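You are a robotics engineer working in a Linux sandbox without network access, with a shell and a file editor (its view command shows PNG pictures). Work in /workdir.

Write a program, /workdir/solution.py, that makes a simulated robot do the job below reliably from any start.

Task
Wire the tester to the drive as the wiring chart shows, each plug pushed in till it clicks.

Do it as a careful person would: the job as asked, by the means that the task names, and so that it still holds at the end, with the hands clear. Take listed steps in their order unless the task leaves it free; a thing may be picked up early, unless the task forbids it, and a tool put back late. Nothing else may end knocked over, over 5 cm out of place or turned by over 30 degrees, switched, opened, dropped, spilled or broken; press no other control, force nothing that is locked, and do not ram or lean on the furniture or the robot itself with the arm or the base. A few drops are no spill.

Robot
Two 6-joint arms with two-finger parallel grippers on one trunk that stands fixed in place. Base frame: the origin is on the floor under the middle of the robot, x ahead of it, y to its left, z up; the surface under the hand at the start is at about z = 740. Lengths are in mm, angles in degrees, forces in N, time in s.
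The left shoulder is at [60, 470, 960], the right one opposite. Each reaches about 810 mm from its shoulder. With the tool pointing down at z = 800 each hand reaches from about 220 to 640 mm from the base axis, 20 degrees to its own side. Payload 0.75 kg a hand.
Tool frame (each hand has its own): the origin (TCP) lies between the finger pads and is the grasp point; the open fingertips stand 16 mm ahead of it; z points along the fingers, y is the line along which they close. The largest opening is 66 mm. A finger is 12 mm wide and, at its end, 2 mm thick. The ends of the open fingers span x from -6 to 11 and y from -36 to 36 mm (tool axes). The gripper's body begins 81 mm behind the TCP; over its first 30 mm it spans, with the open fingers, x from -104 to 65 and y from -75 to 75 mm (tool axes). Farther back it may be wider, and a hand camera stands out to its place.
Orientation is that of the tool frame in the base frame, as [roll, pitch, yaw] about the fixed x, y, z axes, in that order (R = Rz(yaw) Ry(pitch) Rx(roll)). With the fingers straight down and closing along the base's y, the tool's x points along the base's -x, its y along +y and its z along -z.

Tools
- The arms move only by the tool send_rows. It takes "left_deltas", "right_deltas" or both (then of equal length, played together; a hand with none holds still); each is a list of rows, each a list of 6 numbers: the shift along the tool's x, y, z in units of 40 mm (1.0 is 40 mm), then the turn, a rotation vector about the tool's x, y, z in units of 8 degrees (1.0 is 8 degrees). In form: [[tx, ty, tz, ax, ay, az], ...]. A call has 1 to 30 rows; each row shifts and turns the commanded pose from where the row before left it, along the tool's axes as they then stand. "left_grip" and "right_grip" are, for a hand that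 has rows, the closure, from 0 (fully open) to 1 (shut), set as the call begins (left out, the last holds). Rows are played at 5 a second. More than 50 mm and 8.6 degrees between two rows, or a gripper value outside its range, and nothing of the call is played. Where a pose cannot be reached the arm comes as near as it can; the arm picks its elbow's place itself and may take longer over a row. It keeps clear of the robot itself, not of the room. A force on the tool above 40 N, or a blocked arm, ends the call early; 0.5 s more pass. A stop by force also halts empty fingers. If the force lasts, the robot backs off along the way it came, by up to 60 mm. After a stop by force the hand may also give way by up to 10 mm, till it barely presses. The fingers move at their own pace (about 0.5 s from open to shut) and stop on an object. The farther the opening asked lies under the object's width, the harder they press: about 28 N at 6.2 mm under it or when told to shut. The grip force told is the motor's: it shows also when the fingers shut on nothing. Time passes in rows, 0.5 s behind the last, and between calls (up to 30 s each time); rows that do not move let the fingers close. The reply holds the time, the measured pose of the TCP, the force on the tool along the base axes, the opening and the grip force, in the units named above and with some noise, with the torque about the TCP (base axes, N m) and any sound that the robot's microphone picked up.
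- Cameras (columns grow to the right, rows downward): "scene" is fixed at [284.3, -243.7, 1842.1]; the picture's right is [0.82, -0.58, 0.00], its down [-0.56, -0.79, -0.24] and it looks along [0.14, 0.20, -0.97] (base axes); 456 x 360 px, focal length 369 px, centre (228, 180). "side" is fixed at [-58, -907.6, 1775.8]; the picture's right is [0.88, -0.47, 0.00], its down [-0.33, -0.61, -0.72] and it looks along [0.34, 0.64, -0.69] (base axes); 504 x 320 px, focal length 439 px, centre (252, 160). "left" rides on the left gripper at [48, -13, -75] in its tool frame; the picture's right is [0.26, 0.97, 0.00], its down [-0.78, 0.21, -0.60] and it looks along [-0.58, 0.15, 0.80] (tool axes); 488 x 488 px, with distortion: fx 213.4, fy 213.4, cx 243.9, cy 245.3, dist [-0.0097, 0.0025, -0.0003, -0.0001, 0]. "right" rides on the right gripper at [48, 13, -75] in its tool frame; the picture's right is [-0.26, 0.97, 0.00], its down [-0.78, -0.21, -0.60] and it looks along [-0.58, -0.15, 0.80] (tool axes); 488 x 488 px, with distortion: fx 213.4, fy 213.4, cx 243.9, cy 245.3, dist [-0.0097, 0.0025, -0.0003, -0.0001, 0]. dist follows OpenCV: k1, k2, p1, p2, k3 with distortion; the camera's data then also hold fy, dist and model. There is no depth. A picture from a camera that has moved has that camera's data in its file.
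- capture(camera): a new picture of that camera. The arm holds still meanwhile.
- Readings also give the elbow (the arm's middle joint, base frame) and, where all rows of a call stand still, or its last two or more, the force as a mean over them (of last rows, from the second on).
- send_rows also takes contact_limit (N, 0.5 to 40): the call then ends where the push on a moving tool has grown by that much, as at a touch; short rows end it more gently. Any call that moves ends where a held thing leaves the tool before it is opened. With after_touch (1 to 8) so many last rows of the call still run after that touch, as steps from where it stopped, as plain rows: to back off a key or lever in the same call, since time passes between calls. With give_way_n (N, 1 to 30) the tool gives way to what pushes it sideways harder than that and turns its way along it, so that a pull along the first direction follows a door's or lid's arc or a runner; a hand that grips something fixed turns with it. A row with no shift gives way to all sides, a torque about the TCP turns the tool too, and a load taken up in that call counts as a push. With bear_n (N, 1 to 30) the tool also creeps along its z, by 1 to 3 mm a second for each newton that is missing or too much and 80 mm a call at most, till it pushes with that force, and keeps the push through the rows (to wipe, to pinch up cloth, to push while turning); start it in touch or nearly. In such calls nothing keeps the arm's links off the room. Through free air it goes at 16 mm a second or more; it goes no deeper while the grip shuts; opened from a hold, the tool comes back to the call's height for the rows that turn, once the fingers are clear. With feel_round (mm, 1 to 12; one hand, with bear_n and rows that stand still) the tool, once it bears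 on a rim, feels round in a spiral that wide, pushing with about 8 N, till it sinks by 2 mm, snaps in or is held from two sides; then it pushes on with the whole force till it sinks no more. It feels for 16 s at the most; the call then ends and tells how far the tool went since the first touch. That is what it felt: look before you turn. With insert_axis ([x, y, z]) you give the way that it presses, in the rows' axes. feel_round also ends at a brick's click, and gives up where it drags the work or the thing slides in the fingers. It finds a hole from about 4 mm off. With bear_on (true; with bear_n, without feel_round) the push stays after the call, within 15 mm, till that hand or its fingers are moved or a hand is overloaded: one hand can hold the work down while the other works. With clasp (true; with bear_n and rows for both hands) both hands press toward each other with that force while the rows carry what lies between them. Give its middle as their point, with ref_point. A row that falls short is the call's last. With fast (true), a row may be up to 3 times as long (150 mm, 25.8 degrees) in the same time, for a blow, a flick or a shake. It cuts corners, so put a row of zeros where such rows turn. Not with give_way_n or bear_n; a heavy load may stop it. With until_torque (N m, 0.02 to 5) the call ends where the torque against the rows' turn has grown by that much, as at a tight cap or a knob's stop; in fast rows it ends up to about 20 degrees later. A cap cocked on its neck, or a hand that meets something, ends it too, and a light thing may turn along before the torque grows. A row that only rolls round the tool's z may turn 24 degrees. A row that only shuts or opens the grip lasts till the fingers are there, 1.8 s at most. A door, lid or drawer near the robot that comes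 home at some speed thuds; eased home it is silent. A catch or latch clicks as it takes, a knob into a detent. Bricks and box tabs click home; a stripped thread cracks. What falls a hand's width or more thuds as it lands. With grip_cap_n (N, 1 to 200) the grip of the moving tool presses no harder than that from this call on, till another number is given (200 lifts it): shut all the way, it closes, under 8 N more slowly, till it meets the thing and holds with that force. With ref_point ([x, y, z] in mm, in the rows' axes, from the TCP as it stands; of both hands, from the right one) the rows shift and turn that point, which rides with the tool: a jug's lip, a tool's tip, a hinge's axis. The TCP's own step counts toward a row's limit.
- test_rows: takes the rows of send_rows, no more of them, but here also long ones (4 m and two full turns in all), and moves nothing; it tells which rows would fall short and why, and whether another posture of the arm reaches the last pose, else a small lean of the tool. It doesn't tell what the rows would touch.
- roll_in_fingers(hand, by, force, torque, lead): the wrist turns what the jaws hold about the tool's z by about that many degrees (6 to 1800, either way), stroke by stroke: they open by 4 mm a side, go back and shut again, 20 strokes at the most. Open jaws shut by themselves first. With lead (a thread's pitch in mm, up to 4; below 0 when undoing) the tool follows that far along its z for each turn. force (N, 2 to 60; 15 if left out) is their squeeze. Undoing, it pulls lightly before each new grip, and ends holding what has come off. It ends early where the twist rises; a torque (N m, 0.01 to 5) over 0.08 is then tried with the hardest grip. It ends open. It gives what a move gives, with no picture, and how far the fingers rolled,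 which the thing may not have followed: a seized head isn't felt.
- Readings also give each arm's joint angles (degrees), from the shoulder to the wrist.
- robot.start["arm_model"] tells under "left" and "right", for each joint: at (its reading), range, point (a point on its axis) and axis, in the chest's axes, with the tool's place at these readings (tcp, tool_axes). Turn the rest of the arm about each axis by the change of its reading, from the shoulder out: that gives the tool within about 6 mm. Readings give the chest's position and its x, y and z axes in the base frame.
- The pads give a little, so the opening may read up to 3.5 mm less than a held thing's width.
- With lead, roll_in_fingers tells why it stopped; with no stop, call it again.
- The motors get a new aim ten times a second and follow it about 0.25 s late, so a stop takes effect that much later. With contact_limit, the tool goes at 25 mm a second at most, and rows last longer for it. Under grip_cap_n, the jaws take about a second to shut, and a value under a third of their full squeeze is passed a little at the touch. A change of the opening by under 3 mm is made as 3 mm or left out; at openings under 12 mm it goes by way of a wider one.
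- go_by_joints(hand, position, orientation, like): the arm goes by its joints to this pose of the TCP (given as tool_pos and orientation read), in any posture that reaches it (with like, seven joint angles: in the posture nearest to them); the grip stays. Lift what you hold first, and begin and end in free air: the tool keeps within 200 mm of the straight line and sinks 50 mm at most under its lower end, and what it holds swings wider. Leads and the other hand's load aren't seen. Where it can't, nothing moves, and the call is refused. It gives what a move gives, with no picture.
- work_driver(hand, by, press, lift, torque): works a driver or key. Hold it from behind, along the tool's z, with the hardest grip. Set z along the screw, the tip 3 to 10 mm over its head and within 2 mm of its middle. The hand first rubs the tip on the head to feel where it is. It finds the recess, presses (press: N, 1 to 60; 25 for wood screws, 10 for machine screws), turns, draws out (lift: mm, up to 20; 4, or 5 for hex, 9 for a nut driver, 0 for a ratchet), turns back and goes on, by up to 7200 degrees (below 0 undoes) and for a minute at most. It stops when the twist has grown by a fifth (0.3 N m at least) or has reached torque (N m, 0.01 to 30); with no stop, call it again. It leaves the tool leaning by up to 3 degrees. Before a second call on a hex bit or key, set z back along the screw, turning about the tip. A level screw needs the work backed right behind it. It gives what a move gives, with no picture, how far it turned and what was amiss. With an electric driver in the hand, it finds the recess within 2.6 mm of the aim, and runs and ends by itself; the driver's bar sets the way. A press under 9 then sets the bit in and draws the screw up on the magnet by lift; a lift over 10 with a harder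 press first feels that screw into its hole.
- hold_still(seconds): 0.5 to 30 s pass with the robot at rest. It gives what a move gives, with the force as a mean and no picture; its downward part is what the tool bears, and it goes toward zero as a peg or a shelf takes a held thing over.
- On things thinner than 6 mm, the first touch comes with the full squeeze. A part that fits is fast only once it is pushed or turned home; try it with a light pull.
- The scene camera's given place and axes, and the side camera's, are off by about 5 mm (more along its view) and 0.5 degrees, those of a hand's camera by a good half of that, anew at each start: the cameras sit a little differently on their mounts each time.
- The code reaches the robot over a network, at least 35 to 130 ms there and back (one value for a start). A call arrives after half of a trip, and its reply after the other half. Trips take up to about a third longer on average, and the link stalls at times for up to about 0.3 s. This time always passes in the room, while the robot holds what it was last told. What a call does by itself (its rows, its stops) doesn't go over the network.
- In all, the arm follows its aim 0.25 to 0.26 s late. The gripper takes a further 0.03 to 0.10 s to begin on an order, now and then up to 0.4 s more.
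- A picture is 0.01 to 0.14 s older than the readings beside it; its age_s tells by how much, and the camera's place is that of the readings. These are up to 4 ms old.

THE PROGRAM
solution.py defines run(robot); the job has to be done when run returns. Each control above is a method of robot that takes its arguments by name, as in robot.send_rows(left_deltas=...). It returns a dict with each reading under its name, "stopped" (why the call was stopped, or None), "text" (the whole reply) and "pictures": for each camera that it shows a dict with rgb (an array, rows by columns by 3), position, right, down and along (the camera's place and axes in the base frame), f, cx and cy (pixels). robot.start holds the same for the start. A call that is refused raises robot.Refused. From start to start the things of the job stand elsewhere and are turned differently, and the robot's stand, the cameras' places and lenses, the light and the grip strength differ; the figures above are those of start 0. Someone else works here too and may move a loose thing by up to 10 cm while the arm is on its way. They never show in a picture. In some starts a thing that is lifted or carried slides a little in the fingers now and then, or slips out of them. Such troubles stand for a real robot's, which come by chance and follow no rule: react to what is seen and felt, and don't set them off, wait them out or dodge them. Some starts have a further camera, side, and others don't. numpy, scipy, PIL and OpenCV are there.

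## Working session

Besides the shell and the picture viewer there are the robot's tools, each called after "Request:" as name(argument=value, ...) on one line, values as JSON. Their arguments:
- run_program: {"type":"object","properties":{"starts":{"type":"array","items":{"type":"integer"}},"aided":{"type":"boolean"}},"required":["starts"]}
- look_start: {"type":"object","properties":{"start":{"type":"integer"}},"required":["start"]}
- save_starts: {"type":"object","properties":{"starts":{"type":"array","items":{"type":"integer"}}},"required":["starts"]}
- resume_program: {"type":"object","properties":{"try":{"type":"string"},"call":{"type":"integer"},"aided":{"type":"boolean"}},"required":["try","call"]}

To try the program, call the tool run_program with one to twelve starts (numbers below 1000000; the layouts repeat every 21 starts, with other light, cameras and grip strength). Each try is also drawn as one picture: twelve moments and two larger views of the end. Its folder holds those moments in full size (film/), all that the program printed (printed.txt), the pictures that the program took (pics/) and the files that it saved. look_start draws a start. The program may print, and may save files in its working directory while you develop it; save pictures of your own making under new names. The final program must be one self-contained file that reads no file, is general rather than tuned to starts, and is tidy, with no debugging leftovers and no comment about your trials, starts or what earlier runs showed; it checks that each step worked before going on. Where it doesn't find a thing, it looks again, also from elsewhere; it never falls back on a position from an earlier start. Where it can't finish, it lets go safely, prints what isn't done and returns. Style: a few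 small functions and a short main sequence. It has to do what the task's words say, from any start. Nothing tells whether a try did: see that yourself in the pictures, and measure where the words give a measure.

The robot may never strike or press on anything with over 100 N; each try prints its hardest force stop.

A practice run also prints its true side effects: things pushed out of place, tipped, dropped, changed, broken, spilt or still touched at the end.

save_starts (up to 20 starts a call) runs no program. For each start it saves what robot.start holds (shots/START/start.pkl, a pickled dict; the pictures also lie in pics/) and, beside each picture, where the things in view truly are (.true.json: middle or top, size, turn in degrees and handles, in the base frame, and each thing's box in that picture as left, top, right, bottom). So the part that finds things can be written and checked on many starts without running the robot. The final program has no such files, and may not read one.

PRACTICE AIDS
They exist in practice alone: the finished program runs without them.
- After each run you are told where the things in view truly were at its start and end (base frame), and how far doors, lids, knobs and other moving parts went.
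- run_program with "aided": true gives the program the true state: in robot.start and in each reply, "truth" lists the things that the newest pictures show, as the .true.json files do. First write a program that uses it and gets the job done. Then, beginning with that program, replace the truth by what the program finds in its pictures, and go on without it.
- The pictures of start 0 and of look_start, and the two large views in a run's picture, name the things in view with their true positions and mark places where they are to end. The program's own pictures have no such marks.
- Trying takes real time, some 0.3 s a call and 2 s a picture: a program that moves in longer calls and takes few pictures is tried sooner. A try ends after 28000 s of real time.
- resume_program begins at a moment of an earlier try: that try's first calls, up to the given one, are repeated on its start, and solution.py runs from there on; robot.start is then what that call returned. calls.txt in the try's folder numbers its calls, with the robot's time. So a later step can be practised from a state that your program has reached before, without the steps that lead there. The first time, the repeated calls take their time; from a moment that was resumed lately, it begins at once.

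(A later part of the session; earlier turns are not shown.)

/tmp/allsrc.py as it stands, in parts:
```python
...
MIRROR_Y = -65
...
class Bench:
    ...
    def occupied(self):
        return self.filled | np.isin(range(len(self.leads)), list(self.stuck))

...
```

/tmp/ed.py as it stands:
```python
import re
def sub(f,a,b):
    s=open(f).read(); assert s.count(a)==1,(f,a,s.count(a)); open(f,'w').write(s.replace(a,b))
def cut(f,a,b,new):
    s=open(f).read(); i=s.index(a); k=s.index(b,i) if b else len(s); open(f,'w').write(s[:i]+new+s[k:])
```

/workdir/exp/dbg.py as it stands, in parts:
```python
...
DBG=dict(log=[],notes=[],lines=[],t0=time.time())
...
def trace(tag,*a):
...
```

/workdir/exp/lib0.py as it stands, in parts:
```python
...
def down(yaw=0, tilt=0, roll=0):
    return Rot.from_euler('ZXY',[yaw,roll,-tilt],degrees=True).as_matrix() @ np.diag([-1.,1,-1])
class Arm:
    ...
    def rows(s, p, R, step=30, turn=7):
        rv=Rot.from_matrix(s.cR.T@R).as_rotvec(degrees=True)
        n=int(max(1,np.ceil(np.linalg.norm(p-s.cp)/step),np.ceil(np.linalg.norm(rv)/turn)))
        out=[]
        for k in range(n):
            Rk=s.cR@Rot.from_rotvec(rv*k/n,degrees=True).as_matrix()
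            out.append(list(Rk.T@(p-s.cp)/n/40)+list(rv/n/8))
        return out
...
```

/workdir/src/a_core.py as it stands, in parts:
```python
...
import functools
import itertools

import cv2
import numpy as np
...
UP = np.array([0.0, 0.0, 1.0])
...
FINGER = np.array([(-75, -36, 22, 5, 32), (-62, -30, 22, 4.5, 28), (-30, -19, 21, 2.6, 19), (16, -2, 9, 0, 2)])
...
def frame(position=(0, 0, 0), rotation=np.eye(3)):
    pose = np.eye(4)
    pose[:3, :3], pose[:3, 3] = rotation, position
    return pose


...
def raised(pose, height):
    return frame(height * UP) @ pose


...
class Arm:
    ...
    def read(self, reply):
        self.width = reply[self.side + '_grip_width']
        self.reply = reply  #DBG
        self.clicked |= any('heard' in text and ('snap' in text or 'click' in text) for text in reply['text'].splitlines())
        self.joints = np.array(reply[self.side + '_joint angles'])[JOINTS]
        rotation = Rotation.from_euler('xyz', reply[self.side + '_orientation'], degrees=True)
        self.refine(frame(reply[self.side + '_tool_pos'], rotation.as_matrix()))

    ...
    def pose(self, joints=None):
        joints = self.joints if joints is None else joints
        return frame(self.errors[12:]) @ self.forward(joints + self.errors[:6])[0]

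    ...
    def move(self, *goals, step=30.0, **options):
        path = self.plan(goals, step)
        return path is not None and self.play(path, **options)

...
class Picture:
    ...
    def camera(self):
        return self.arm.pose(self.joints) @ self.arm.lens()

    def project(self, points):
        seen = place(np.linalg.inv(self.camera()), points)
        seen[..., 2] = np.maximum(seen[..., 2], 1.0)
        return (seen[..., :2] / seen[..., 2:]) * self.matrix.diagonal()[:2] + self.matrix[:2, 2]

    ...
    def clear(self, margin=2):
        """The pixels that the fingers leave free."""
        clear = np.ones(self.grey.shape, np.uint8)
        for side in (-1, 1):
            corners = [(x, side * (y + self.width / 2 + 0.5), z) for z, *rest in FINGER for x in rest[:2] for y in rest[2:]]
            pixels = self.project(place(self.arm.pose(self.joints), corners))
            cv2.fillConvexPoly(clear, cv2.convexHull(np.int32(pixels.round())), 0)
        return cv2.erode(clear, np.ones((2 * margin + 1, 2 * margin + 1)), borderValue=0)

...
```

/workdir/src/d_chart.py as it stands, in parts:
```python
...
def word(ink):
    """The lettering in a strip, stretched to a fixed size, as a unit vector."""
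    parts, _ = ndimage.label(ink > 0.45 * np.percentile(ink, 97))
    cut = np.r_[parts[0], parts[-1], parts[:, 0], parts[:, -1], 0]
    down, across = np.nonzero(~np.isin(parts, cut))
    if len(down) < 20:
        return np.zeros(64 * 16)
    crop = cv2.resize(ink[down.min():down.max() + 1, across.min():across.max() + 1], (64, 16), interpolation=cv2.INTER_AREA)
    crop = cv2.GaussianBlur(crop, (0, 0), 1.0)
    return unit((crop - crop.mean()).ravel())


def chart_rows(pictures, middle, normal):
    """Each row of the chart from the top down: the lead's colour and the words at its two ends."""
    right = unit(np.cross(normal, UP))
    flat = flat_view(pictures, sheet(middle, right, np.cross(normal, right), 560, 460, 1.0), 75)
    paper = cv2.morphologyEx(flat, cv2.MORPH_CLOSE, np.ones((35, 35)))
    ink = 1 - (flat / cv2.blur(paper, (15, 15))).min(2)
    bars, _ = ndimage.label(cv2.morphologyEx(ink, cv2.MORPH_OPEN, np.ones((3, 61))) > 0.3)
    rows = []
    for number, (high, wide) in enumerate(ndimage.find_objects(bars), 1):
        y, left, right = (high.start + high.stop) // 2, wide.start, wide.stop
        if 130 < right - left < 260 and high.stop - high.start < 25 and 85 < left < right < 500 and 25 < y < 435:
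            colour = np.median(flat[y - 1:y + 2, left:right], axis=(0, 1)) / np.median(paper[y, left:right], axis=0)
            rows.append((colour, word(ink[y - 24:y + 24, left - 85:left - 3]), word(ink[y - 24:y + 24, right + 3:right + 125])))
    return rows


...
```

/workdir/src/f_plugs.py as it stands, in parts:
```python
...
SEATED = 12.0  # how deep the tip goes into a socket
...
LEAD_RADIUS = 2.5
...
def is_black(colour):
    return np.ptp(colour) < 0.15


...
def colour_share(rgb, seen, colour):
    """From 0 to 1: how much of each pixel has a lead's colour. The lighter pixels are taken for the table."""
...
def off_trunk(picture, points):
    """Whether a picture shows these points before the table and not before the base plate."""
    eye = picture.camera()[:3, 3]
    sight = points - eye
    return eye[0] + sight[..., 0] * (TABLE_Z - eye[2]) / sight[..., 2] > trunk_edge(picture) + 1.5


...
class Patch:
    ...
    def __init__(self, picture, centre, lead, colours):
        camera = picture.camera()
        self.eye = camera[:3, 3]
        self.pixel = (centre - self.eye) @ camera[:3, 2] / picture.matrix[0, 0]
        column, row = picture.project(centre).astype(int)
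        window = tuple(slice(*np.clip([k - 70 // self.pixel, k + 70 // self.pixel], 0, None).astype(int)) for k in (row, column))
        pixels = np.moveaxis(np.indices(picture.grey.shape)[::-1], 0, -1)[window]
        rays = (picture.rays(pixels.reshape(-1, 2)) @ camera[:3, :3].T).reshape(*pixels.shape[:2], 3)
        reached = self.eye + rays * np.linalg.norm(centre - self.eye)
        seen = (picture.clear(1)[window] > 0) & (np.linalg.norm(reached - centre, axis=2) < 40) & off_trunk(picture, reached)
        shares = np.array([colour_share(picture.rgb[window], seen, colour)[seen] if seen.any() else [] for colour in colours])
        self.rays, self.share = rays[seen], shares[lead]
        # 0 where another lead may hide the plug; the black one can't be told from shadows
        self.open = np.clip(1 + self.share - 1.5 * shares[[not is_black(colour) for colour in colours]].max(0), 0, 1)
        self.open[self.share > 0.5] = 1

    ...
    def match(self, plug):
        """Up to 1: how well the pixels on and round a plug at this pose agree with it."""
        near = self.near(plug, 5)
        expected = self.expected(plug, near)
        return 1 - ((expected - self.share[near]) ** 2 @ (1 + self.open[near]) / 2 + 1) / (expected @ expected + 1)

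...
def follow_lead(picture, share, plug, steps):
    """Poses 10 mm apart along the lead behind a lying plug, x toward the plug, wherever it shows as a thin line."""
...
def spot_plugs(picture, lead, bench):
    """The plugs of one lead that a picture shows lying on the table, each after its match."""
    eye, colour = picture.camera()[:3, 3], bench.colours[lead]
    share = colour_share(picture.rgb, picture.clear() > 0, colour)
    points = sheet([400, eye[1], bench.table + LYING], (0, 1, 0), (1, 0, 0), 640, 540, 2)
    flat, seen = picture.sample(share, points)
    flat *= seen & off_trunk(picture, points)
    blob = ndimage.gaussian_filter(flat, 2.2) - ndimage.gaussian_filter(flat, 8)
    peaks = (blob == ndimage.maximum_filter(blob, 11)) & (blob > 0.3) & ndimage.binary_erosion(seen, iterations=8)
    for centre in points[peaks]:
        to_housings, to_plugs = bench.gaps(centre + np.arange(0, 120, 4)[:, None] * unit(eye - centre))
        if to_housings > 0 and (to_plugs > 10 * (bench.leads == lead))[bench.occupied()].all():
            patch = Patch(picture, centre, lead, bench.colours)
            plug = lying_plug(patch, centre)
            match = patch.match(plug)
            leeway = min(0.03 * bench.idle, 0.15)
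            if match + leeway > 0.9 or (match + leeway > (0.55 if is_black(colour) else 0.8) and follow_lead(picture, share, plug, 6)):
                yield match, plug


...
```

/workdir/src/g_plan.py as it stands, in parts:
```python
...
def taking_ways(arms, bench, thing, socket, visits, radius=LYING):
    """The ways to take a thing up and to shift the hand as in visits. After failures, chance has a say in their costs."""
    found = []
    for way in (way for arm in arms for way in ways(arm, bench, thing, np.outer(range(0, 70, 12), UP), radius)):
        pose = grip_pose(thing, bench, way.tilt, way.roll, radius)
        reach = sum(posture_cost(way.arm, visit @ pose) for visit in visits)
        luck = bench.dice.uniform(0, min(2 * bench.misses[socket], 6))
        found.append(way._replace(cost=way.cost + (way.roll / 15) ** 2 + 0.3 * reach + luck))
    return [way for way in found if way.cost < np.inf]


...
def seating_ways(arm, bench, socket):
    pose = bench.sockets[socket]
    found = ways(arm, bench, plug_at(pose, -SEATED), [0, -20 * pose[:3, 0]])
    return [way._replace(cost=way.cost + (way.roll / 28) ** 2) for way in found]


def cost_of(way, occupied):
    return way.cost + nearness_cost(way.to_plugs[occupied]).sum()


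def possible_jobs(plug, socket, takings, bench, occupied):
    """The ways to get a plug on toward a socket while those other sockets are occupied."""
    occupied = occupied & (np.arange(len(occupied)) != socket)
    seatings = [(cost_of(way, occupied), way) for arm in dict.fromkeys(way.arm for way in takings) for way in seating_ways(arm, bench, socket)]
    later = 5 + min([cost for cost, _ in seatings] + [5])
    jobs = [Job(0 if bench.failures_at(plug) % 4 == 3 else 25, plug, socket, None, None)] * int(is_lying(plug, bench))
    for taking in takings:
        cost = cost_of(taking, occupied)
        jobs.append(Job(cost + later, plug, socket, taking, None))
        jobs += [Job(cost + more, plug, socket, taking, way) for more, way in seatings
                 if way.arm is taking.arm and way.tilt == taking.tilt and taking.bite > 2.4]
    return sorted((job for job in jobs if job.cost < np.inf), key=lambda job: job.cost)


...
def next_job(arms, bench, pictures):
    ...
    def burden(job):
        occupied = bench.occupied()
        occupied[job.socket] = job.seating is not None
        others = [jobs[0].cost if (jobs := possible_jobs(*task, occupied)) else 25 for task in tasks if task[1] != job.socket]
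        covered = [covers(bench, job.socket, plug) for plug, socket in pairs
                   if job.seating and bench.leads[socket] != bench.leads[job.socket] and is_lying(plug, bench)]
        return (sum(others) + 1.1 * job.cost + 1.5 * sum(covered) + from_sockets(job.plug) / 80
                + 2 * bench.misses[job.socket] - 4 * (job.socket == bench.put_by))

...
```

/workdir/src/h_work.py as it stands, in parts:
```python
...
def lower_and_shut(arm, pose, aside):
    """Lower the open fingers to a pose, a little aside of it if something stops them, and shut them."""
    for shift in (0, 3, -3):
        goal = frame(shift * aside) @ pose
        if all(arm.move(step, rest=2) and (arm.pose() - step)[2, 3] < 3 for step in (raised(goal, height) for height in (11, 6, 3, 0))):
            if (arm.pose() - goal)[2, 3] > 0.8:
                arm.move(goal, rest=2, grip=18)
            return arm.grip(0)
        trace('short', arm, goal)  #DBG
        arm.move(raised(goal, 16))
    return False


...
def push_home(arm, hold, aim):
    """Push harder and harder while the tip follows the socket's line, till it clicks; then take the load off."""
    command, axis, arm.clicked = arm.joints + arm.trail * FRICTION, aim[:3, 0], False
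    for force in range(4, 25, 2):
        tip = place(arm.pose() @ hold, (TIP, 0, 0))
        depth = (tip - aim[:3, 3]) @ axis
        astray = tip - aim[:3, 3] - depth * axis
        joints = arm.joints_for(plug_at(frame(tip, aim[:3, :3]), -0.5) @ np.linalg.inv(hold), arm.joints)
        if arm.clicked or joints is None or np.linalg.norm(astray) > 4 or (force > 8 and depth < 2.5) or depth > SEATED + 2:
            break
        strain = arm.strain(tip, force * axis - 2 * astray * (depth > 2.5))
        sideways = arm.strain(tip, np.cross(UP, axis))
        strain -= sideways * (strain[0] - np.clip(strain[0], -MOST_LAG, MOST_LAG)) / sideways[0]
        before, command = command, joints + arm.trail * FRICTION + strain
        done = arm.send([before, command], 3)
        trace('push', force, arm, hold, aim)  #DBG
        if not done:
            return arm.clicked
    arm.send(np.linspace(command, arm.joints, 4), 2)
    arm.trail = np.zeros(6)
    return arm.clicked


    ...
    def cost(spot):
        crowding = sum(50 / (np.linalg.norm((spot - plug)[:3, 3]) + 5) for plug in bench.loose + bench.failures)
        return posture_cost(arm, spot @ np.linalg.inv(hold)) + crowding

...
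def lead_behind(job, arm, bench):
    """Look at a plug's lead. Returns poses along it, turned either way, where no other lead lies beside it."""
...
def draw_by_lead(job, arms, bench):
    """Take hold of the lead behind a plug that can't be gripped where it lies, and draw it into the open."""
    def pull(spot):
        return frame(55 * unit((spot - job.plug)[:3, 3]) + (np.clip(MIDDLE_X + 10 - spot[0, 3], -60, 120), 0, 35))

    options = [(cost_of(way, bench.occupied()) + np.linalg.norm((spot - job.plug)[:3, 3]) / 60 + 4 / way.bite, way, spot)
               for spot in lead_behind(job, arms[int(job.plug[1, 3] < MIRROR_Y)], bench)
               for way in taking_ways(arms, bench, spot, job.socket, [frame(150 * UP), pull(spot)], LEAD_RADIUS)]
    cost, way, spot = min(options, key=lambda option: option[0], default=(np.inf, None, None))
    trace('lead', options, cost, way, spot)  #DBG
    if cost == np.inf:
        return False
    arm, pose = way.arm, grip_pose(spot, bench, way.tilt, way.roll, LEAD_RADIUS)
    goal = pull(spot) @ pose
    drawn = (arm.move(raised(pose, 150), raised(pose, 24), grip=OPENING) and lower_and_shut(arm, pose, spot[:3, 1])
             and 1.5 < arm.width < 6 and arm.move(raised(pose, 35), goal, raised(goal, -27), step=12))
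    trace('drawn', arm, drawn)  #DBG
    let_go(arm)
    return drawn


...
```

```bash
cd /workdir; export OMP_NUM_THREADS=1; cat > /tmp/a.py <<'E'
import sys; sys.path.insert(0,'/tmp')
from ed import *
f='src/a_core.py'
sub(f,"""        self.clicked |= any('heard' in text and ('snap' in text or 'click' in text) for text in reply['text'].splitlines())
""","""        self.clicked |= bool(re.search('heard.*(snap|click)', reply['text']))
""")
sub(f,"import itertools\n","import itertools\nimport re\n")
sub(f,"""            corners = [(x, side * (y + self.width / 2 + 0.5), z) for z, *rest in FINGER for x in rest[:2] for y in rest[2:]]
""","""            corners = [(x, side * (y + self.width / 2 + 0.5), z)
                       for z, *level in FINGER for x in level[:2] for y in level[2:]]
""")
f='src/d_chart.py'
sub(f,"""    crop = cv2.resize(ink[down.min():down.max() + 1, across.min():across.max() + 1], (64, 16), interpolation=cv2.INTER_AREA)
    crop = cv2.GaussianBlur(crop, (0, 0), 1.0)
""","""    crop = ink[down.min():down.max() + 1, across.min():across.max() + 1]
    crop = cv2.GaussianBlur(cv2.resize(crop, (64, 16), interpolation=cv2.INTER_AREA), (0, 0), 1.0)
""")
sub(f,"""            rows.append((colour, word(ink[y - 24:y + 24, left - 85:left - 3]), word(ink[y - 24:y + 24, right + 3:right + 125])))
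""","""            strip = ink[y - 24:y + 24]
            rows.append((colour, word(strip[:, left - 85:left - 3]), word(strip[:, right + 3:right + 125])))
""")
f='src/f_plugs.py'
cut(f,"        column, row = picture.project(centre).astype(int)","        self.rays, self.share","""        column, row = picture.project(centre).astype(int)
        half = int(70 / self.pixel)
        window = tuple(slice(max(middle - half, 0), max(middle + half, 0)) for middle in (row, column))
        pixels = np.moveaxis(np.indices(picture.grey.shape)[::-1], 0, -1)[window]
        rays = (picture.rays(pixels.reshape(-1, 2)) @ camera[:3, :3].T).reshape(*pixels.shape[:2], 3)
        reached = self.eye + rays * np.linalg.norm(centre - self.eye)
        seen = (picture.clear(1)[window] > 0) & off_trunk(picture, reached)
        seen &= np.linalg.norm(reached - centre, axis=2) < 40
        shares = np.array([colour_share(picture.rgb[window], seen, colour)[seen] if seen.any() else []
                           for colour in colours])
""")
sub(f,"""            match = patch.match(plug)
            leeway = min(0.03 * bench.idle, 0.15)
            if match + leeway > 0.9 or (match + leeway > (0.55 if is_black(colour) else 0.8) and follow_lead(picture, share, plug, 6)):
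                yield match, plug
""","""            match = patch.match(plug) + min(0.03 * bench.idle, 0.15)
            if match > 0.9 or (match > (0.55 if is_black(colour) else 0.8) and follow_lead(picture, share, plug, 6)):
                yield match, plug
""")
f='src/g_plan.py'
sub(f,'''    """The ways to take a thing up and to shift the hand as in visits. After failures, chance has a say in their costs."""''','''    """The ways to take a thing up and to shift the hand as in visits. After failures their costs vary at random."""''')
sub(f,"""    seatings = [(cost_of(way, occupied), way) for arm in dict.fromkeys(way.arm for way in takings) for way in seating_ways(arm, bench, socket)]
""","""    arms = dict.fromkeys(way.arm for way in takings)
    seatings = [(cost_of(way, occupied), way) for arm in arms for way in seating_ways(arm, bench, socket)]
""")
sub(f,"""        others = [jobs[0].cost if (jobs := possible_jobs(*task, occupied)) else 25 for task in tasks if task[1] != job.socket]
""","""        others = [jobs[0].cost if (jobs := possible_jobs(*task, occupied)) else 25
                  for task in tasks if task[1] != job.socket]
""")
f='src/h_work.py'
sub(f,"""    for shift in (0, 3, -3):
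        goal = frame(shift * aside) @ pose
        if all(arm.move(step, rest=2) and (arm.pose() - step)[2, 3] < 3 for step in (raised(goal, height) for height in (11, 6, 3, 0))):
""","""    for shift in (0, 3, -3):
        goal = frame(shift * aside) @ pose
        steps = [raised(goal, height) for height in (11, 6, 3, 0)]
        if all(arm.move(step, rest=2) and (arm.pose() - step)[2, 3] < 3 for step in steps):
""")
sub(f,"""        if arm.clicked or joints is None or np.linalg.norm(astray) > 4 or (force > 8 and depth < 2.5) or depth > SEATED + 2:
""","""        missed = np.linalg.norm(astray) > 4 or (force > 8 and depth < 2.5) or depth > SEATED + 2
        if arm.clicked or missed or joints is None:
""")
cut(f,"    options = [(cost_of(way, bench.occupied())","    trace('lead'","""    def cost(way, spot):
        return cost_of(way, bench.occupied()) + np.linalg.norm((spot - job.plug)[:3, 3]) / 60 + 4 / way.bite

    options = [(way, spot) for spot in lead_behind(job, arms[int(job.plug[1, 3] < MIRROR_Y)], bench)
               for way in taking_ways(arms, bench, spot, job.socket, [frame(150 * UP), pull(spot)], LEAD_RADIUS)
               if cost(way, spot) < np.inf]
    if not options:
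        trace('lead', options, np.inf, None, None)  #DBG
        return False
    way, spot = min(options, key=lambda option: cost(*option))
""")
sub(f,"""    trace('lead', options, cost, way, spot)  #DBG
    if cost == np.inf:
        return False
""","""    trace('lead', options, cost(way, spot), way, spot)  #DBG
""")
E
python3 /tmp/a.py; grep -n '.\{121,\}' src/*.py | grep -v '#DBG'; ./build; ./py exp/plan_sim.py 3 | tail -4; sed -n 150,200p src/h_work.py
```

```text
1261 solution.py
3 6s r8:3(13,12,0) r9:7(0,12,RELAY) r9:1(13,0,0) l3:8(0,12,RELAY) l3:1(20,0,-12) l1:1(13,0,0) l0:1(13,0,0) r7:1(13,0,0) l4:2(20,0,-12) r6:1(13,0,0) l2:1(20,0,0) r5:3(20,-12,0)
def let_go(arm):
    """Open the fingers a little, draw the hand up and back, and park it."""
    arm.grip(OPENING)
    clear = arm.pose() @ frame((0, 0, -25))
    arm.move(clear, raised(clear, 60), step=15) or arm.move(raised(arm.pose(), 85), step=15)
    arm.move(frame((np.clip(MIDDLE_X - arm.pose()[0, 3], -30, 60), 0, 70)) @ arm.pose(), rest=0)
    park(arm)


def lead_behind(job, arm, bench):
    """Look at a plug's lead. Returns poses along it, turned either way, where no other lead lies beside it."""
    lead = bench.leads[job.socket]
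    x, y, _ = place(job.plug, (-150, 0, 0))
    for picture in tour(arm, [hand_pose(((x + MIDDLE_X) / 2 + 30, y, bench.table + 190), 0, -15)]):
        shares = [colour_share(picture.rgb, picture.clear() > 0, colour) for colour in bench.colours]
        patch = Patch(picture, job.plug[:3, 3], lead, bench.colours)
        plug = fit_plug([patch], job.plug, [4, 4, 0, 0, 0, 8])
        spots = follow_lead(picture, shares.pop(lead), plug, 40)
        trace('follow', plug, patch, spots)  #DBG
        if patch.shows(plug, 0.5) and len(spots) > 5:
            return [spot @ frame(rotation=turn(angle * UP)) for spot in spots[2:] for angle in (0, 180)
                    if is_bare(picture, spot, np.max(shares, 0))]
    return []


def draw_by_lead(job, arms, bench):
    """Take hold of the lead behind a plug that can't be gripped where it lies, and draw it into the open."""
    def pull(spot):
        return frame(55 * unit((spot - job.plug)[:3, 3]) + (np.clip(MIDDLE_X + 10 - spot[0, 3], -60, 120), 0, 35))

    def cost(way, spot):
        return cost_of(way, bench.occupied()) + np.linalg.norm((spot - job.plug)[:3, 3]) / 60 + 4 / way.bite

    options = [(way, spot) for spot in lead_behind(job, arms[int(job.plug[1, 3] < MIRROR_Y)], bench)
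               for way in taking_ways(arms, bench, spot, job.socket, [frame(150 * UP), pull(spot)], LEAD_RADIUS)
               if cost(way, spot) < np.inf]
    if not options:
        trace('lead', options, np.inf, None, None)  #DBG
        return False
    way, spot = min(options, key=lambda option: cost(*option))
    trace('lead', options, cost(way, spot), way, spot)  #DBG
    arm, pose = way.arm, grip_pose(spot, bench, way.tilt, way.roll, LEAD_RADIUS)
    goal = pull(spot) @ pose
    drawn = (arm.move(raised(pose, 150), raised(pose, 24), grip=OPENING) and lower_and_shut(arm, pose, spot[:3, 1])
             and 1.5 < arm.width < 6 and arm.move(raised(pose, 35), goal, raised(goal, -27), step=12))
    trace('drawn', arm, drawn)  #DBG
    let_go(arm)
    return drawn


def do_job(job, arms, bench):
```

Request:
run_program(starts=[67,68,69,70,71,72,73,74,77,78,81,103], aided=true)

```text
start 67: the program ran to its end; ended at 1104 s after 618 calls; force stops 0; side effects: none; picture: runs/029_start67/film.png
truly, at the start (base frame, mm): black lead middle [247.0, -114.0, 743.0]; black plug middle [290.0, 190.0, 747.0], turned 173.0 degrees; black plug middle [204.0, -418.0, 747.0], turned 172.0 degrees; purple lead middle [314.0, -84.0, 743.0]; purple plug middle [333.0, 222.0, 747.0], turned 177.0 degrees; purple plug middle [294.0, -391.0, 747.0], turned -4.0 degrees; orange lead middle [328.0, -228.0, 743.0]; orange plug middle [343.0, 79.0, 747.0], turned 178.0 degrees; orange plug middle [312.0, -535.0, 747.0], turned -3.0 degrees; yellow lead middle [398.0, -190.0, 743.0]; yellow plug middle [390.0, 118.0, 747.0], turned -178.0 degrees; yellow plug middle [406.0, -497.0, 747.0], turned 1.0 degrees; green lead middle [470.0, -126.0, 743.0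]; green plug middle [470.0, 182.0, 747.0], turned -180.0 degrees; green plug middle [469.0, -433.0, 747.0], turned -1.0 degrees
truly, at the end (base frame, mm): black lead middle [329.0, -137.0, 759.0]; black plug middle [477.0, -29.0, 785.0], turned -94.0 degrees; black plug middle [477.0, -286.0, 785.0], turned -91.0 degrees; purple lead middle [356.0, -196.0, 760.0]; purple plug middle [477.0, -114.0, 785.0], turned 86.0 degrees; purple plug middle [477.0, -370.0, 785.0], turned 60.0 degrees; orange lead middle [365.0, -154.0, 758.0]; orange plug middle [477.0, 54.0, 785.0], turned -93.0 degrees; orange plug middle [477.0, -328.0, 786.0], turned -70.0 degrees; yellow lead middle [384.0, -246.0, 756.0]; yellow plug middle [477.0, -72.0, 784.0], turned 81.0 degrees; yellow plug middle [477.0, -454.0, 785.0], turned 96.0 degrees; green lead middle [372.0, -203.0, 758.0]; green plug middle [477.0, 12.0, 785.0], turned -157.0 degrees; green plug middle [477.0, -412.0, 785.0], turned 88.0 degrees
filled 10 jobs 10 pushes 11 ok 10 events 0 real 1297

start 68: the program ran to its end; ended at 1094 s after 613 calls; force stops 0; side effects: none; picture: runs/029_start68/film.png
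truly, at the start (base frame, mm): black lead middle [298.0, -12.0, 743.0]; black plug middle [281.0, 295.0, 747.0], turned -176.0 degrees; black plug middle [316.0, -319.0, 747.0], turned -176.0 degrees; purple lead middle [371.0, -59.0, 744.0]; purple plug middle [413.0, 238.0, 747.0], turned -167.0 degrees; purple plug middle [347.0, -362.0, 747.0], turned -1.0 degrees; orange lead middle [369.0, -187.0, 743.0]; orange plug middle [385.0, 113.0, 748.0], turned 171.0 degrees; orange plug middle [360.0, -491.0, 747.0], turned -3.0 degrees; yellow lead middle [396.0, -36.0, 744.0]; yellow plug middle [363.0, 267.0, 747.0], turned -176.0 degrees; yellow plug middle [423.0, -341.0, 747.0], turned 6.0 degrees; green lead middle [522.0, -114.0, 743.0]; green plug middle [533.0, 194.0, 747.0], turned 178.0 degrees; green plug middle [511.0, -421.0, 747.0], turned -3.0 degrees
truly, at the end (base frame, mm): black lead middle [385.0, -77.0, 759.0]; black plug middle [527.0, 20.0, 785.0], turned -94.0 degrees; black plug middle [527.0, -236.0, 785.0], turned -84.0 degrees; purple lead middle [418.0, -134.0, 762.0]; purple plug middle [527.0, -63.0, 785.0], turned -93.0 degrees; purple plug middle [527.0, -320.0, 785.0], turned -96.0 degrees; orange lead middle [411.0, -113.0, 760.0]; orange plug middle [527.0, 103.0, 785.0], turned 94.0 degrees; orange plug middle [527.0, -278.0, 785.0], turned 90.0 degrees; yellow lead middle [427.0, -178.0, 760.0]; yellow plug middle [527.0, -21.0, 785.0], turned -94.0 degrees; yellow plug middle [527.0, -404.0, 784.0], turned -92.0 degrees; green lead middle [417.0, -160.0, 756.0]; green plug middle [527.0, 62.0, 784.0], turned 83.0 degrees; green plug middle [527.0, -362.0, 785.0], turned 92.0 degrees
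filled 10 jobs 10 pushes 10 ok 10 events 0 real 1347

start 69: the program ran to its end; ended at 1149 s after 606 calls; force stops 0; side effects: none; picture: runs/029_start69/film.png
truly, at the start (base frame, mm): black lead middle [205.0, -33.0, 743.0]; black plug middle [208.0, 274.0, 747.0], turned -180.0 degrees; black plug middle [202.0, -341.0, 747.0], turned 180.0 degrees; purple lead middle [358.0, -243.0, 743.0]; purple plug middle [364.0, 64.0, 747.0], turned -178.0 degrees; purple plug middle [353.0, -551.0, 747.0], turned -2.0 degrees; orange lead middle [311.0, -111.0, 743.0]; orange plug middle [283.0, 195.0, 747.0], turned -174.0 degrees; orange plug middle [297.0, -415.0, 747.0], turned -18.0 degrees; yellow lead middle [420.0, -55.0, 743.0]; yellow plug middle [384.0, 249.0, 747.0], turned -175.0 degrees; yellow plug middle [461.0, -359.0, 747.0], turned 7.0 degrees; green lead middle [422.0, -198.0, 744.0]; green plug middle [412.0, 108.0, 748.0], turned -96.0 degrees; green plug middle [440.0, -505.0, 747.0], turned 2.0 degrees
truly, at the end (base frame, mm): black lead middle [328.0, -90.0, 759.0]; black plug middle [477.0, 20.0, 785.0], turned -90.0 degrees; black plug middle [477.0, -236.0, 785.0], turned -91.0 degrees; purple lead middle [376.0, -226.0, 757.0]; purple plug middle [477.0, -64.0, 785.0], turned 85.0 degrees; purple plug middle [477.0, -320.0, 786.0], turned -58.0 degrees; orange lead middle [351.0, -95.0, 757.0]; orange plug middle [478.0, 104.0, 785.0], turned -86.0 degrees; orange plug middle [477.0, -278.0, 785.0], turned -91.0 degrees; yellow lead middle [376.0, -188.0, 755.0]; yellow plug middle [477.0, -22.0, 785.0], turned -90.0 degrees; yellow plug middle [477.0, -404.0, 785.0], turned 90.0 degrees; green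 lead middle [366.0, -154.0, 758.0]; green plug middle [477.0, 62.0, 785.0], turned 96.0 degrees; green plug middle [477.0, -362.0, 785.0], turned 92.0 degrees
filled 10 jobs 10 pushes 10 ok 10 events 0 real 1485

start 70: the program ran to its end; ended at 1110 s after 610 calls; force stops 0; side effects: none; picture: runs/029_start70/film.png
truly, at the start (base frame, mm): black lead middle [276.0, -70.0, 743.0]; black plug middle [268.0, 237.0, 747.0], turned -178.0 degrees; black plug middle [283.0, -377.0, 747.0], turned -178.0 degrees; purple lead middle [406.0, 22.0, 743.0]; purple plug middle [398.0, 329.0, 747.0], turned -178.0 degrees; purple plug middle [415.0, -285.0, 747.0], turned 1.0 degrees; orange lead middle [331.0, -54.0, 743.0]; orange plug middle [335.0, 253.0, 747.0], turned 180.0 degrees; orange plug middle [326.0, -362.0, 747.0], turned -1.0 degrees; yellow lead middle [474.0, -6.0, 744.0]; yellow plug middle [505.0, 296.0, 747.0], turned -178.0 degrees; yellow plug middle [460.0, -307.0, 747.0], turned -5.0 degrees; green lead middle [489.0, -120.0, 743.0]; green plug middle [473.0, 185.0, 747.0], turned 179.0 degrees; green plug middle [507.0, -425.0, 747.0], turned 2.0 degrees
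truly, at the end (base frame, mm): black lead middle [377.0, -50.0, 761.0]; black plug middle [527.0, 70.0, 785.0], turned -75.0 degrees; black plug middle [527.0, -186.0, 785.0], turned -99.0 degrees; purple lead middle [425.0, -85.0, 760.0]; purple plug middle [527.0, -14.0, 785.0], turned -93.0 degrees; purple plug middle [527.0, -270.0, 785.0], turned 83.0 degrees; orange lead middle [406.0, -52.0, 759.0]; orange plug middle [527.0, 154.0, 785.0], turned 86.0 degrees; orange plug middle [527.0, -228.0, 785.0], turned 51.0 degrees; yellow lead middle [449.0, -120.0, 758.0]; yellow plug middle [527.0, 28.0, 785.0], turned -86.0 degrees; yellow plug middle [527.0, -354.0, 785.0], turned 101.0 degrees; green lead middle [454.0, -111.0, 755.0]; green plug middle [527.0, 112.0, 785.0], turned 93.0 degrees; green plug middle [527.0, -312.0, 786.0], turned 79.0 degrees
filled 10 jobs 10 pushes 10 ok 10 events 0 real 1319

start 71: the program ran to its end; ended at 1513 s after 841 calls; force stops 1, the hardest at 40 N; side effects: none; picture: runs/029_start71/film.png
truly, at the start (base frame, mm): black lead middle [216.0, -161.0, 743.0]; black plug middle [206.0, 146.0, 747.0], turned -177.0 degrees; black plug middle [226.0, -469.0, 747.0], turned -178.0 degrees; purple lead middle [335.0, -128.0, 745.0]; purple plug middle [319.0, 173.0, 747.0], turned -7.0 degrees; purple plug middle [318.0, -426.0, 747.0], turned 166.0 degrees; orange lead middle [319.0, -190.0, 743.0]; orange plug middle [358.0, 115.0, 747.0], turned 179.0 degrees; orange plug middle [274.0, -495.0, 747.0], turned -8.0 degrees; yellow lead middle [395.0, -100.0, 743.0]; yellow plug middle [400.0, 207.0, 747.0], turned 180.0 degrees; yellow plug middle [391.0, -407.0, 748.0], turned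 -92.0 degrees; green lead middle [416.0, -223.0, 743.0]; green plug middle [464.0, 81.0, 747.0], turned 172.0 degrees; green plug middle [369.0, -527.0, 747.0], turned -10.0 degrees
truly, at the end (base frame, mm): black lead middle [325.0, -154.0, 760.0]; black plug middle [477.0, -30.0, 785.0], turned -90.0 degrees; black plug middle [477.0, -286.0, 784.0], turned -94.0 degrees; purple lead middle [332.0, -214.0, 760.0]; purple plug middle [477.0, -113.0, 785.0], turned -93.0 degrees; purple plug middle [477.0, -370.0, 785.0], turned -91.0 degrees; orange lead middle [357.0, -163.0, 758.0]; orange plug middle [477.0, 54.0, 785.0], turned -96.0 degrees; orange plug middle [477.0, -328.0, 785.0], turned 91.0 degrees; yellow lead middle [356.0, -247.0, 758.0]; yellow plug middle [477.0, -72.0, 785.0], turned -87.0 degrees; yellow plug middle [477.0, -454.0, 785.0], turned 94.0 degrees; green lead middle [376.0, -207.0, 755.0]; green plug middle [477.0, 12.0, 784.0], turned -88.0 degrees; green plug middle [477.0, -412.0, 785.0], turned 103.0 degrees
filled 10 jobs 14 pushes 13 ok 10 events 1 real 1740

start 72: the program ran to its end; ended at 1174 s after 651 calls; force stops 0; side effects: none; picture: runs/029_start72/film.png
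truly, at the start (base frame, mm): black lead middle [233.0, 88.0, 743.0]; black plug middle [204.0, 394.0, 747.0], turned -174.0 degrees; black plug middle [262.0, -218.0, 747.0], turned -174.0 degrees; purple lead middle [411.0, -84.0, 744.0]; purple plug middle [418.0, 221.0, 748.0], turned -103.0 degrees; purple plug middle [393.0, -388.0, 747.0], turned -175.0 degrees; orange lead middle [333.0, 36.0, 743.0]; orange plug middle [314.0, 342.0, 747.0], turned -176.0 degrees; orange plug middle [351.0, -271.0, 747.0], turned 3.0 degrees; yellow lead middle [407.0, 90.0, 744.0]; yellow plug middle [387.0, 395.0, 747.0], turned -177.0 degrees; yellow plug middle [474.0, -204.0, 748.0], turned -65.0 degrees; green lead middle [445.0, 29.0, 743.0]; green plug middle [425.0, 336.0, 747.0], turned -176.0 degrees; green plug middle [466.0, -278.0, 747.0], turned 0.0 degrees
truly, at the end (base frame, mm): black lead middle [329.0, 61.0, 758.0]; black plug middle [477.0, 170.0, 785.0], turned -91.0 degrees; black plug middle [477.0, -86.0, 785.0], turned -95.0 degrees; purple lead middle [372.0, -64.0, 757.0]; purple plug middle [477.0, 86.0, 785.0], turned 84.0 degrees; purple plug middle [477.0, -170.0, 785.0], turned -80.0 degrees; orange lead middle [349.0, 60.0, 759.0]; orange plug middle [477.0, 254.0, 785.0], turned 88.0 degrees; orange plug middle [477.0, -128.0, 785.0], turned 126.0 degrees; yellow lead middle [367.0, -32.0, 759.0]; yellow plug middle [477.0, 128.0, 785.0], turned -99.0 degrees; yellow plug middle [477.0, -254.0, 785.0], turned -88.0 degrees; green lead middle [360.0, 4.0, 758.0]; green plug middle [478.0, 212.0, 785.0], turned 77.0 degrees; green plug middle [477.0, -212.0, 785.0], turned 91.0 degrees
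filled 10 jobs 11 pushes 11 ok 10 events 0 real 1448

start 73: the program ran to its end; ended at 1112 s after 606 calls; force stops 0; side effects: none; picture: runs/029_start73/film.png
truly, at the start (base frame, mm): black lead middle [251.0, 24.0, 743.0]; black plug middle [255.0, 331.0, 747.0], turned -3.0 degrees; black plug middle [245.0, -283.0, 747.0], turned 179.0 degrees; purple lead middle [245.0, 26.0, 744.0]; purple plug middle [196.0, 324.0, 747.0], turned 5.0 degrees; purple plug middle [295.0, -274.0, 747.0], turned -173.0 degrees; orange lead middle [325.0, -52.0, 743.0]; orange plug middle [332.0, 255.0, 747.0], turned 179.0 degrees; orange plug middle [318.0, -360.0, 747.0], turned -2.0 degrees; yellow lead middle [379.0, -126.0, 743.0]; yellow plug middle [379.0, 181.0, 747.0], turned -171.0 degrees; yellow plug middle [355.0, -432.0, 747.0], turned -5.0 degrees; green lead middle [434.0, 6.0, 743.0]; green plug middle [407.0, 313.0, 747.0], turned -176.0 degrees; green plug middle [462.0, -300.0, 747.0], turned 4.0 degrees
truly, at the end (base frame, mm): black lead middle [332.0, -34.0, 758.0]; black plug middle [477.0, 70.0, 784.0], turned -85.0 degrees; black plug middle [477.0, -186.0, 784.0], turned -98.0 degrees; purple lead middle [328.0, -160.0, 758.0]; purple plug middle [477.0, -14.0, 784.0], turned -87.0 degrees; purple plug middle [477.0, -270.0, 785.0], turned 93.0 degrees; orange lead middle [352.0, -36.0, 757.0]; orange plug middle [477.0, 154.0, 785.0], turned 26.0 degrees; orange plug middle [477.0, -228.0, 785.0], turned 113.0 degrees; yellow lead middle [385.0, -135.0, 757.0]; yellow plug middle [477.0, 28.0, 785.0], turned 96.0 degrees; yellow plug middle [477.0, -354.0, 784.0], turned -90.0 degrees; green lead middle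 [373.0, -111.0, 756.0]; green plug middle [477.0, 112.0, 785.0], turned 84.0 degrees; green plug middle [477.0, -312.0, 784.0], turned 94.0 degrees
filled 10 jobs 10 pushes 10 ok 10 events 0 real 1348

start 74: the program ran to its end; ended at 1241 s after 690 calls; force stops 0; side effects: none; picture: runs/029_start74/film.png
truly, at the start (base frame, mm): black lead middle [241.0, -93.0, 744.0]; black plug middle [207.0, 212.0, 747.0], turned -173.0 degrees; black plug middle [281.0, -399.0, 748.0], turned -86.0 degrees; purple lead middle [404.0, -320.0, 743.0]; purple plug middle [365.0, -15.0, 747.0], turned -172.0 degrees; purple plug middle [444.0, -625.0, 747.0], turned 7.0 degrees; orange lead middle [292.0, -171.0, 743.0]; orange plug middle [343.0, 130.0, 747.0], turned 170.0 degrees; orange plug middle [232.0, -467.0, 747.0], turned 179.0 degrees; yellow lead middle [469.0, -89.0, 743.0]; yellow plug middle [465.0, 218.0, 747.0], turned -179.0 degrees; yellow plug middle [467.0, -397.0, 747.0], turned -2.0 degrees; green lead middle [455.0, -230.0, 743.0]; green plug middle [453.0, 78.0, 747.0], turned -179.0 degrees; green plug middle [458.0, -538.0, 747.0], turned 0.0 degrees
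truly, at the end (base frame, mm): black lead middle [326.0, -150.0, 760.0]; black plug middle [477.0, -29.0, 785.0], turned -93.0 degrees; black plug middle [477.0, -286.0, 785.0], turned -93.0 degrees; purple lead middle [404.0, -296.0, 760.0]; purple plug middle [477.0, -114.0, 785.0], turned -98.0 degrees; purple plug middle [477.0, -370.0, 786.0], turned -88.0 degrees; orange lead middle [347.0, -145.0, 757.0]; orange plug middle [477.0, 54.0, 785.0], turned -89.0 degrees; orange plug middle [477.0, -328.0, 785.0], turned -91.0 degrees; yellow lead middle [407.0, -228.0, 758.0]; yellow plug middle [477.0, -72.0, 786.0], turned 158.0 degrees; yellow plug middle [477.0, -454.0, 785.0], turned 90.0 degrees; green lead middle [402.0, -206.0, 757.0]; green plug middle [477.0, 12.0, 785.0], turned -90.0 degrees; green plug middle [477.0, -412.0, 785.0], turned 94.0 degrees
filled 10 jobs 12 pushes 11 ok 10 events 0 real 1493

start 77: the program ran to its end; ended at 1320 s after 777 calls; force stops 5, the hardest at 40 N; side effects: none; picture: runs/029_start77/film.png
truly, at the start (base frame, mm): black lead middle [284.0, -9.0, 743.0]; black plug middle [242.0, 295.0, 747.0], turned -171.0 degrees; black plug middle [327.0, -314.0, 747.0], turned -172.0 degrees; purple lead middle [442.0, -250.0, 743.0]; purple plug middle [463.0, 57.0, 747.0], turned 177.0 degrees; purple plug middle [421.0, -557.0, 747.0], turned -4.0 degrees; orange lead middle [407.0, -139.0, 743.0]; orange plug middle [413.0, 168.0, 747.0], turned 179.0 degrees; orange plug middle [401.0, -447.0, 747.0], turned -2.0 degrees; yellow lead middle [511.0, -39.0, 743.0]; yellow plug middle [512.0, 269.0, 747.0], turned -180.0 degrees; yellow plug middle [511.0, -346.0, 747.0], turned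 0.0 degrees; green lead middle [488.0, -144.0, 743.0]; green plug middle [480.0, 164.0, 747.0], turned -178.0 degrees; green plug middle [495.0, -451.0, 747.0], turned 1.0 degrees
truly, at the end (base frame, mm): black lead middle [379.0, -90.0, 757.0]; black plug middle [527.0, 20.0, 784.0], turned -87.0 degrees; black plug middle [527.0, -236.0, 784.0], turned 140.0 degrees; purple lead middle [427.0, -231.0, 762.0]; purple plug middle [527.0, -64.0, 785.0], turned 89.0 degrees; purple plug middle [527.0, -320.0, 785.0], turned 81.0 degrees; orange lead middle [419.0, -108.0, 759.0]; orange plug middle [527.0, 104.0, 785.0], turned 80.0 degrees; orange plug middle [527.0, -278.0, 786.0], turned 36.0 degrees; yellow lead middle [421.0, -201.0, 759.0]; yellow plug middle [527.0, -22.0, 785.0], turned -92.0 degrees; yellow plug middle [527.0, -404.0, 785.0], turned -90.0 degrees; green lead middle [424.0, -170.0, 757.0]; green plug middle [527.0, 61.0, 785.0], turned -72.0 degrees; green plug middle [527.0, -362.0, 785.0], turned 86.0 degrees
filled 10 jobs 11 pushes 17 ok 10 events 5 real 1522

start 78: the program ran to its end; ended at 1110 s after 597 calls; force stops 0; side effects: none; picture: runs/029_start78/film.png
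truly, at the start (base frame, mm): black lead middle [295.0, -16.0, 743.0]; black plug middle [312.0, 290.0, 747.0], turned 177.0 degrees; black plug middle [277.0, -322.0, 747.0], turned -179.0 degrees; purple lead middle [273.0, -28.0, 744.0]; purple plug middle [240.0, 271.0, 747.0], turned -171.0 degrees; purple plug middle [322.0, -325.0, 747.0], turned -7.0 degrees; orange lead middle [427.0, -23.0, 744.0]; orange plug middle [462.0, 281.0, 747.0], turned 173.0 degrees; orange plug middle [366.0, -322.0, 747.0], turned -10.0 degrees; yellow lead middle [407.0, -79.0, 743.0]; yellow plug middle [412.0, 226.0, 747.0], turned 179.0 degrees; yellow plug middle [402.0, -384.0, 747.0], turned -2.0 degrees; green lead middle [469.0, -154.0, 743.0]; green plug middle [467.0, 153.0, 747.0], turned -179.0 degrees; green plug middle [471.0, -462.0, 747.0], turned 0.0 degrees
truly, at the end (base frame, mm): black lead middle [342.0, -29.0, 756.0]; black plug middle [477.0, 70.0, 784.0], turned 63.0 degrees; black plug middle [477.0, -186.0, 785.0], turned 73.0 degrees; purple lead middle [347.0, -102.0, 758.0]; purple plug middle [477.0, -14.0, 785.0], turned -91.0 degrees; purple plug middle [477.0, -270.0, 785.0], turned -100.0 degrees; orange lead middle [395.0, -48.0, 756.0]; orange plug middle [478.0, 154.0, 785.0], turned 90.0 degrees; orange plug middle [477.0, -228.0, 785.0], turned -99.0 degrees; yellow lead middle [393.0, -120.0, 760.0]; yellow plug middle [477.0, 28.0, 785.0], turned -90.0 degrees; yellow plug middle [477.0, -354.0, 785.0], turned -90.0 degrees; green lead middle [387.0, -114.0, 759.0]; green plug middle [477.0, 112.0, 785.0], turned 88.0 degrees; green plug middle [477.0, -312.0, 785.0], turned 92.0 degrees
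filled 10 jobs 10 pushes 10 ok 10 events 0 real 1371

start 81: the program ran to its end; ended at 1541 s after 832 calls; force stops 0; side effects: none; picture: runs/029_start81/film.png
truly, at the start (base frame, mm): black lead middle [235.0, -83.0, 744.0]; black plug middle [203.0, 219.0, 747.0], turned -177.0 degrees; black plug middle [243.0, -378.0, 748.0], turned -117.0 degrees; purple lead middle [268.0, -135.0, 743.0]; purple plug middle [279.0, 167.0, 747.0], turned -9.0 degrees; purple plug middle [196.0, -423.0, 747.0], turned -34.0 degrees; orange lead middle [405.0, -50.0, 743.0]; orange plug middle [459.0, 251.0, 747.0], turned 171.0 degrees; orange plug middle [351.0, -350.0, 747.0], turned -177.0 degrees; yellow lead middle [384.0, -74.0, 744.0]; yellow plug middle [360.0, 232.0, 747.0], turned -176.0 degrees; yellow plug middle [403.0, -381.0, 747.0], turned -1.0 degrees; green lead middle [461.0, -148.0, 743.0]; green plug middle [482.0, 157.0, 747.0], turned 168.0 degrees; green plug middle [470.0, -455.0, 747.0], turned 1.0 degrees
truly, at the end (base frame, mm): black lead middle [325.0, -111.0, 759.0]; black plug middle [477.0, 20.0, 785.0], turned -90.0 degrees; black plug middle [476.0, -236.0, 785.0], turned -92.0 degrees; purple lead middle [334.0, -158.0, 760.0]; purple plug middle [477.0, -64.0, 786.0], turned -95.0 degrees; purple plug middle [478.0, -320.0, 785.0], turned -90.0 degrees; orange lead middle [387.0, -88.0, 772.0]; orange plug middle [477.0, 103.0, 786.0], turned 175.0 degrees; orange plug middle [477.0, -278.0, 785.0], turned 101.0 degrees; yellow lead middle [368.0, -177.0, 756.0]; yellow plug middle [477.0, -22.0, 785.0], turned -91.0 degrees; yellow plug middle [477.0, -403.0, 785.0], turned -124.0 degrees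; green lead middle [412.0, -160.0, 753.0]; green plug middle [477.0, 62.0, 785.0], turned 89.0 degrees; green plug middle [477.0, -362.0, 785.0], turned 91.0 degrees
filled 10 jobs 16 pushes 11 ok 10 events 0 real 1685

start 103: the program ran to its end; ended at 1395 s after 756 calls; force stops 0; side effects: none; picture: runs/029_start103/film.png
truly, at the start (base frame, mm): black lead middle [205.0, 16.0, 743.0]; black plug middle [229.0, 323.0, 747.0], turned 176.0 degrees; black plug middle [181.0, -290.0, 747.0], turned 176.0 degrees; purple lead middle [288.0, -101.0, 743.0]; purple plug middle [273.0, 206.0, 747.0], turned -177.0 degrees; purple plug middle [303.0, -408.0, 747.0], turned 2.0 degrees; orange lead middle [338.0, -141.0, 743.0]; orange plug middle [333.0, 166.0, 747.0], turned -179.0 degrees; orange plug middle [343.0, -449.0, 747.0], turned 1.0 degrees; yellow lead middle [433.0, -9.0, 743.0]; yellow plug middle [471.0, 292.0, 747.0], turned 175.0 degrees; yellow plug middle [388.0, -306.0, 747.0], turned -1.0 degrees; green lead middle [432.0, -152.0, 744.0]; green plug middle [418.0, 155.0, 747.0], turned 2.0 degrees; green plug middle [447.0, -459.0, 747.0], turned -98.0 degrees
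truly, at the end (base frame, mm): black lead middle [339.0, -28.0, 760.0]; black plug middle [477.0, 70.0, 784.0], turned -85.0 degrees; black plug middle [477.0, -186.0, 785.0], turned -33.0 degrees; purple lead middle [331.0, -121.0, 758.0]; purple plug middle [477.0, -14.0, 785.0], turned -90.0 degrees; purple plug middle [477.0, -270.0, 785.0], turned 109.0 degrees; orange lead middle [363.0, -55.0, 756.0]; orange plug middle [477.0, 154.0, 785.0], turned 63.0 degrees; orange plug middle [477.0, -228.0, 785.0], turned -93.0 degrees; yellow lead middle [398.0, -131.0, 756.0]; yellow plug middle [477.0, 28.0, 785.0], turned -95.0 degrees; yellow plug middle [477.0, -354.0, 785.0], turned 85.0 degrees; green lead middle [395.0, -107.0, 756.0]; green plug middle [477.0, 112.0, 785.0], turned 89.0 degrees; green plug middle [477.0, -312.0, 785.0], turned 93.0 degrees
filled 10 jobs 13 pushes 11 ok 10 events 0 real 1576
```

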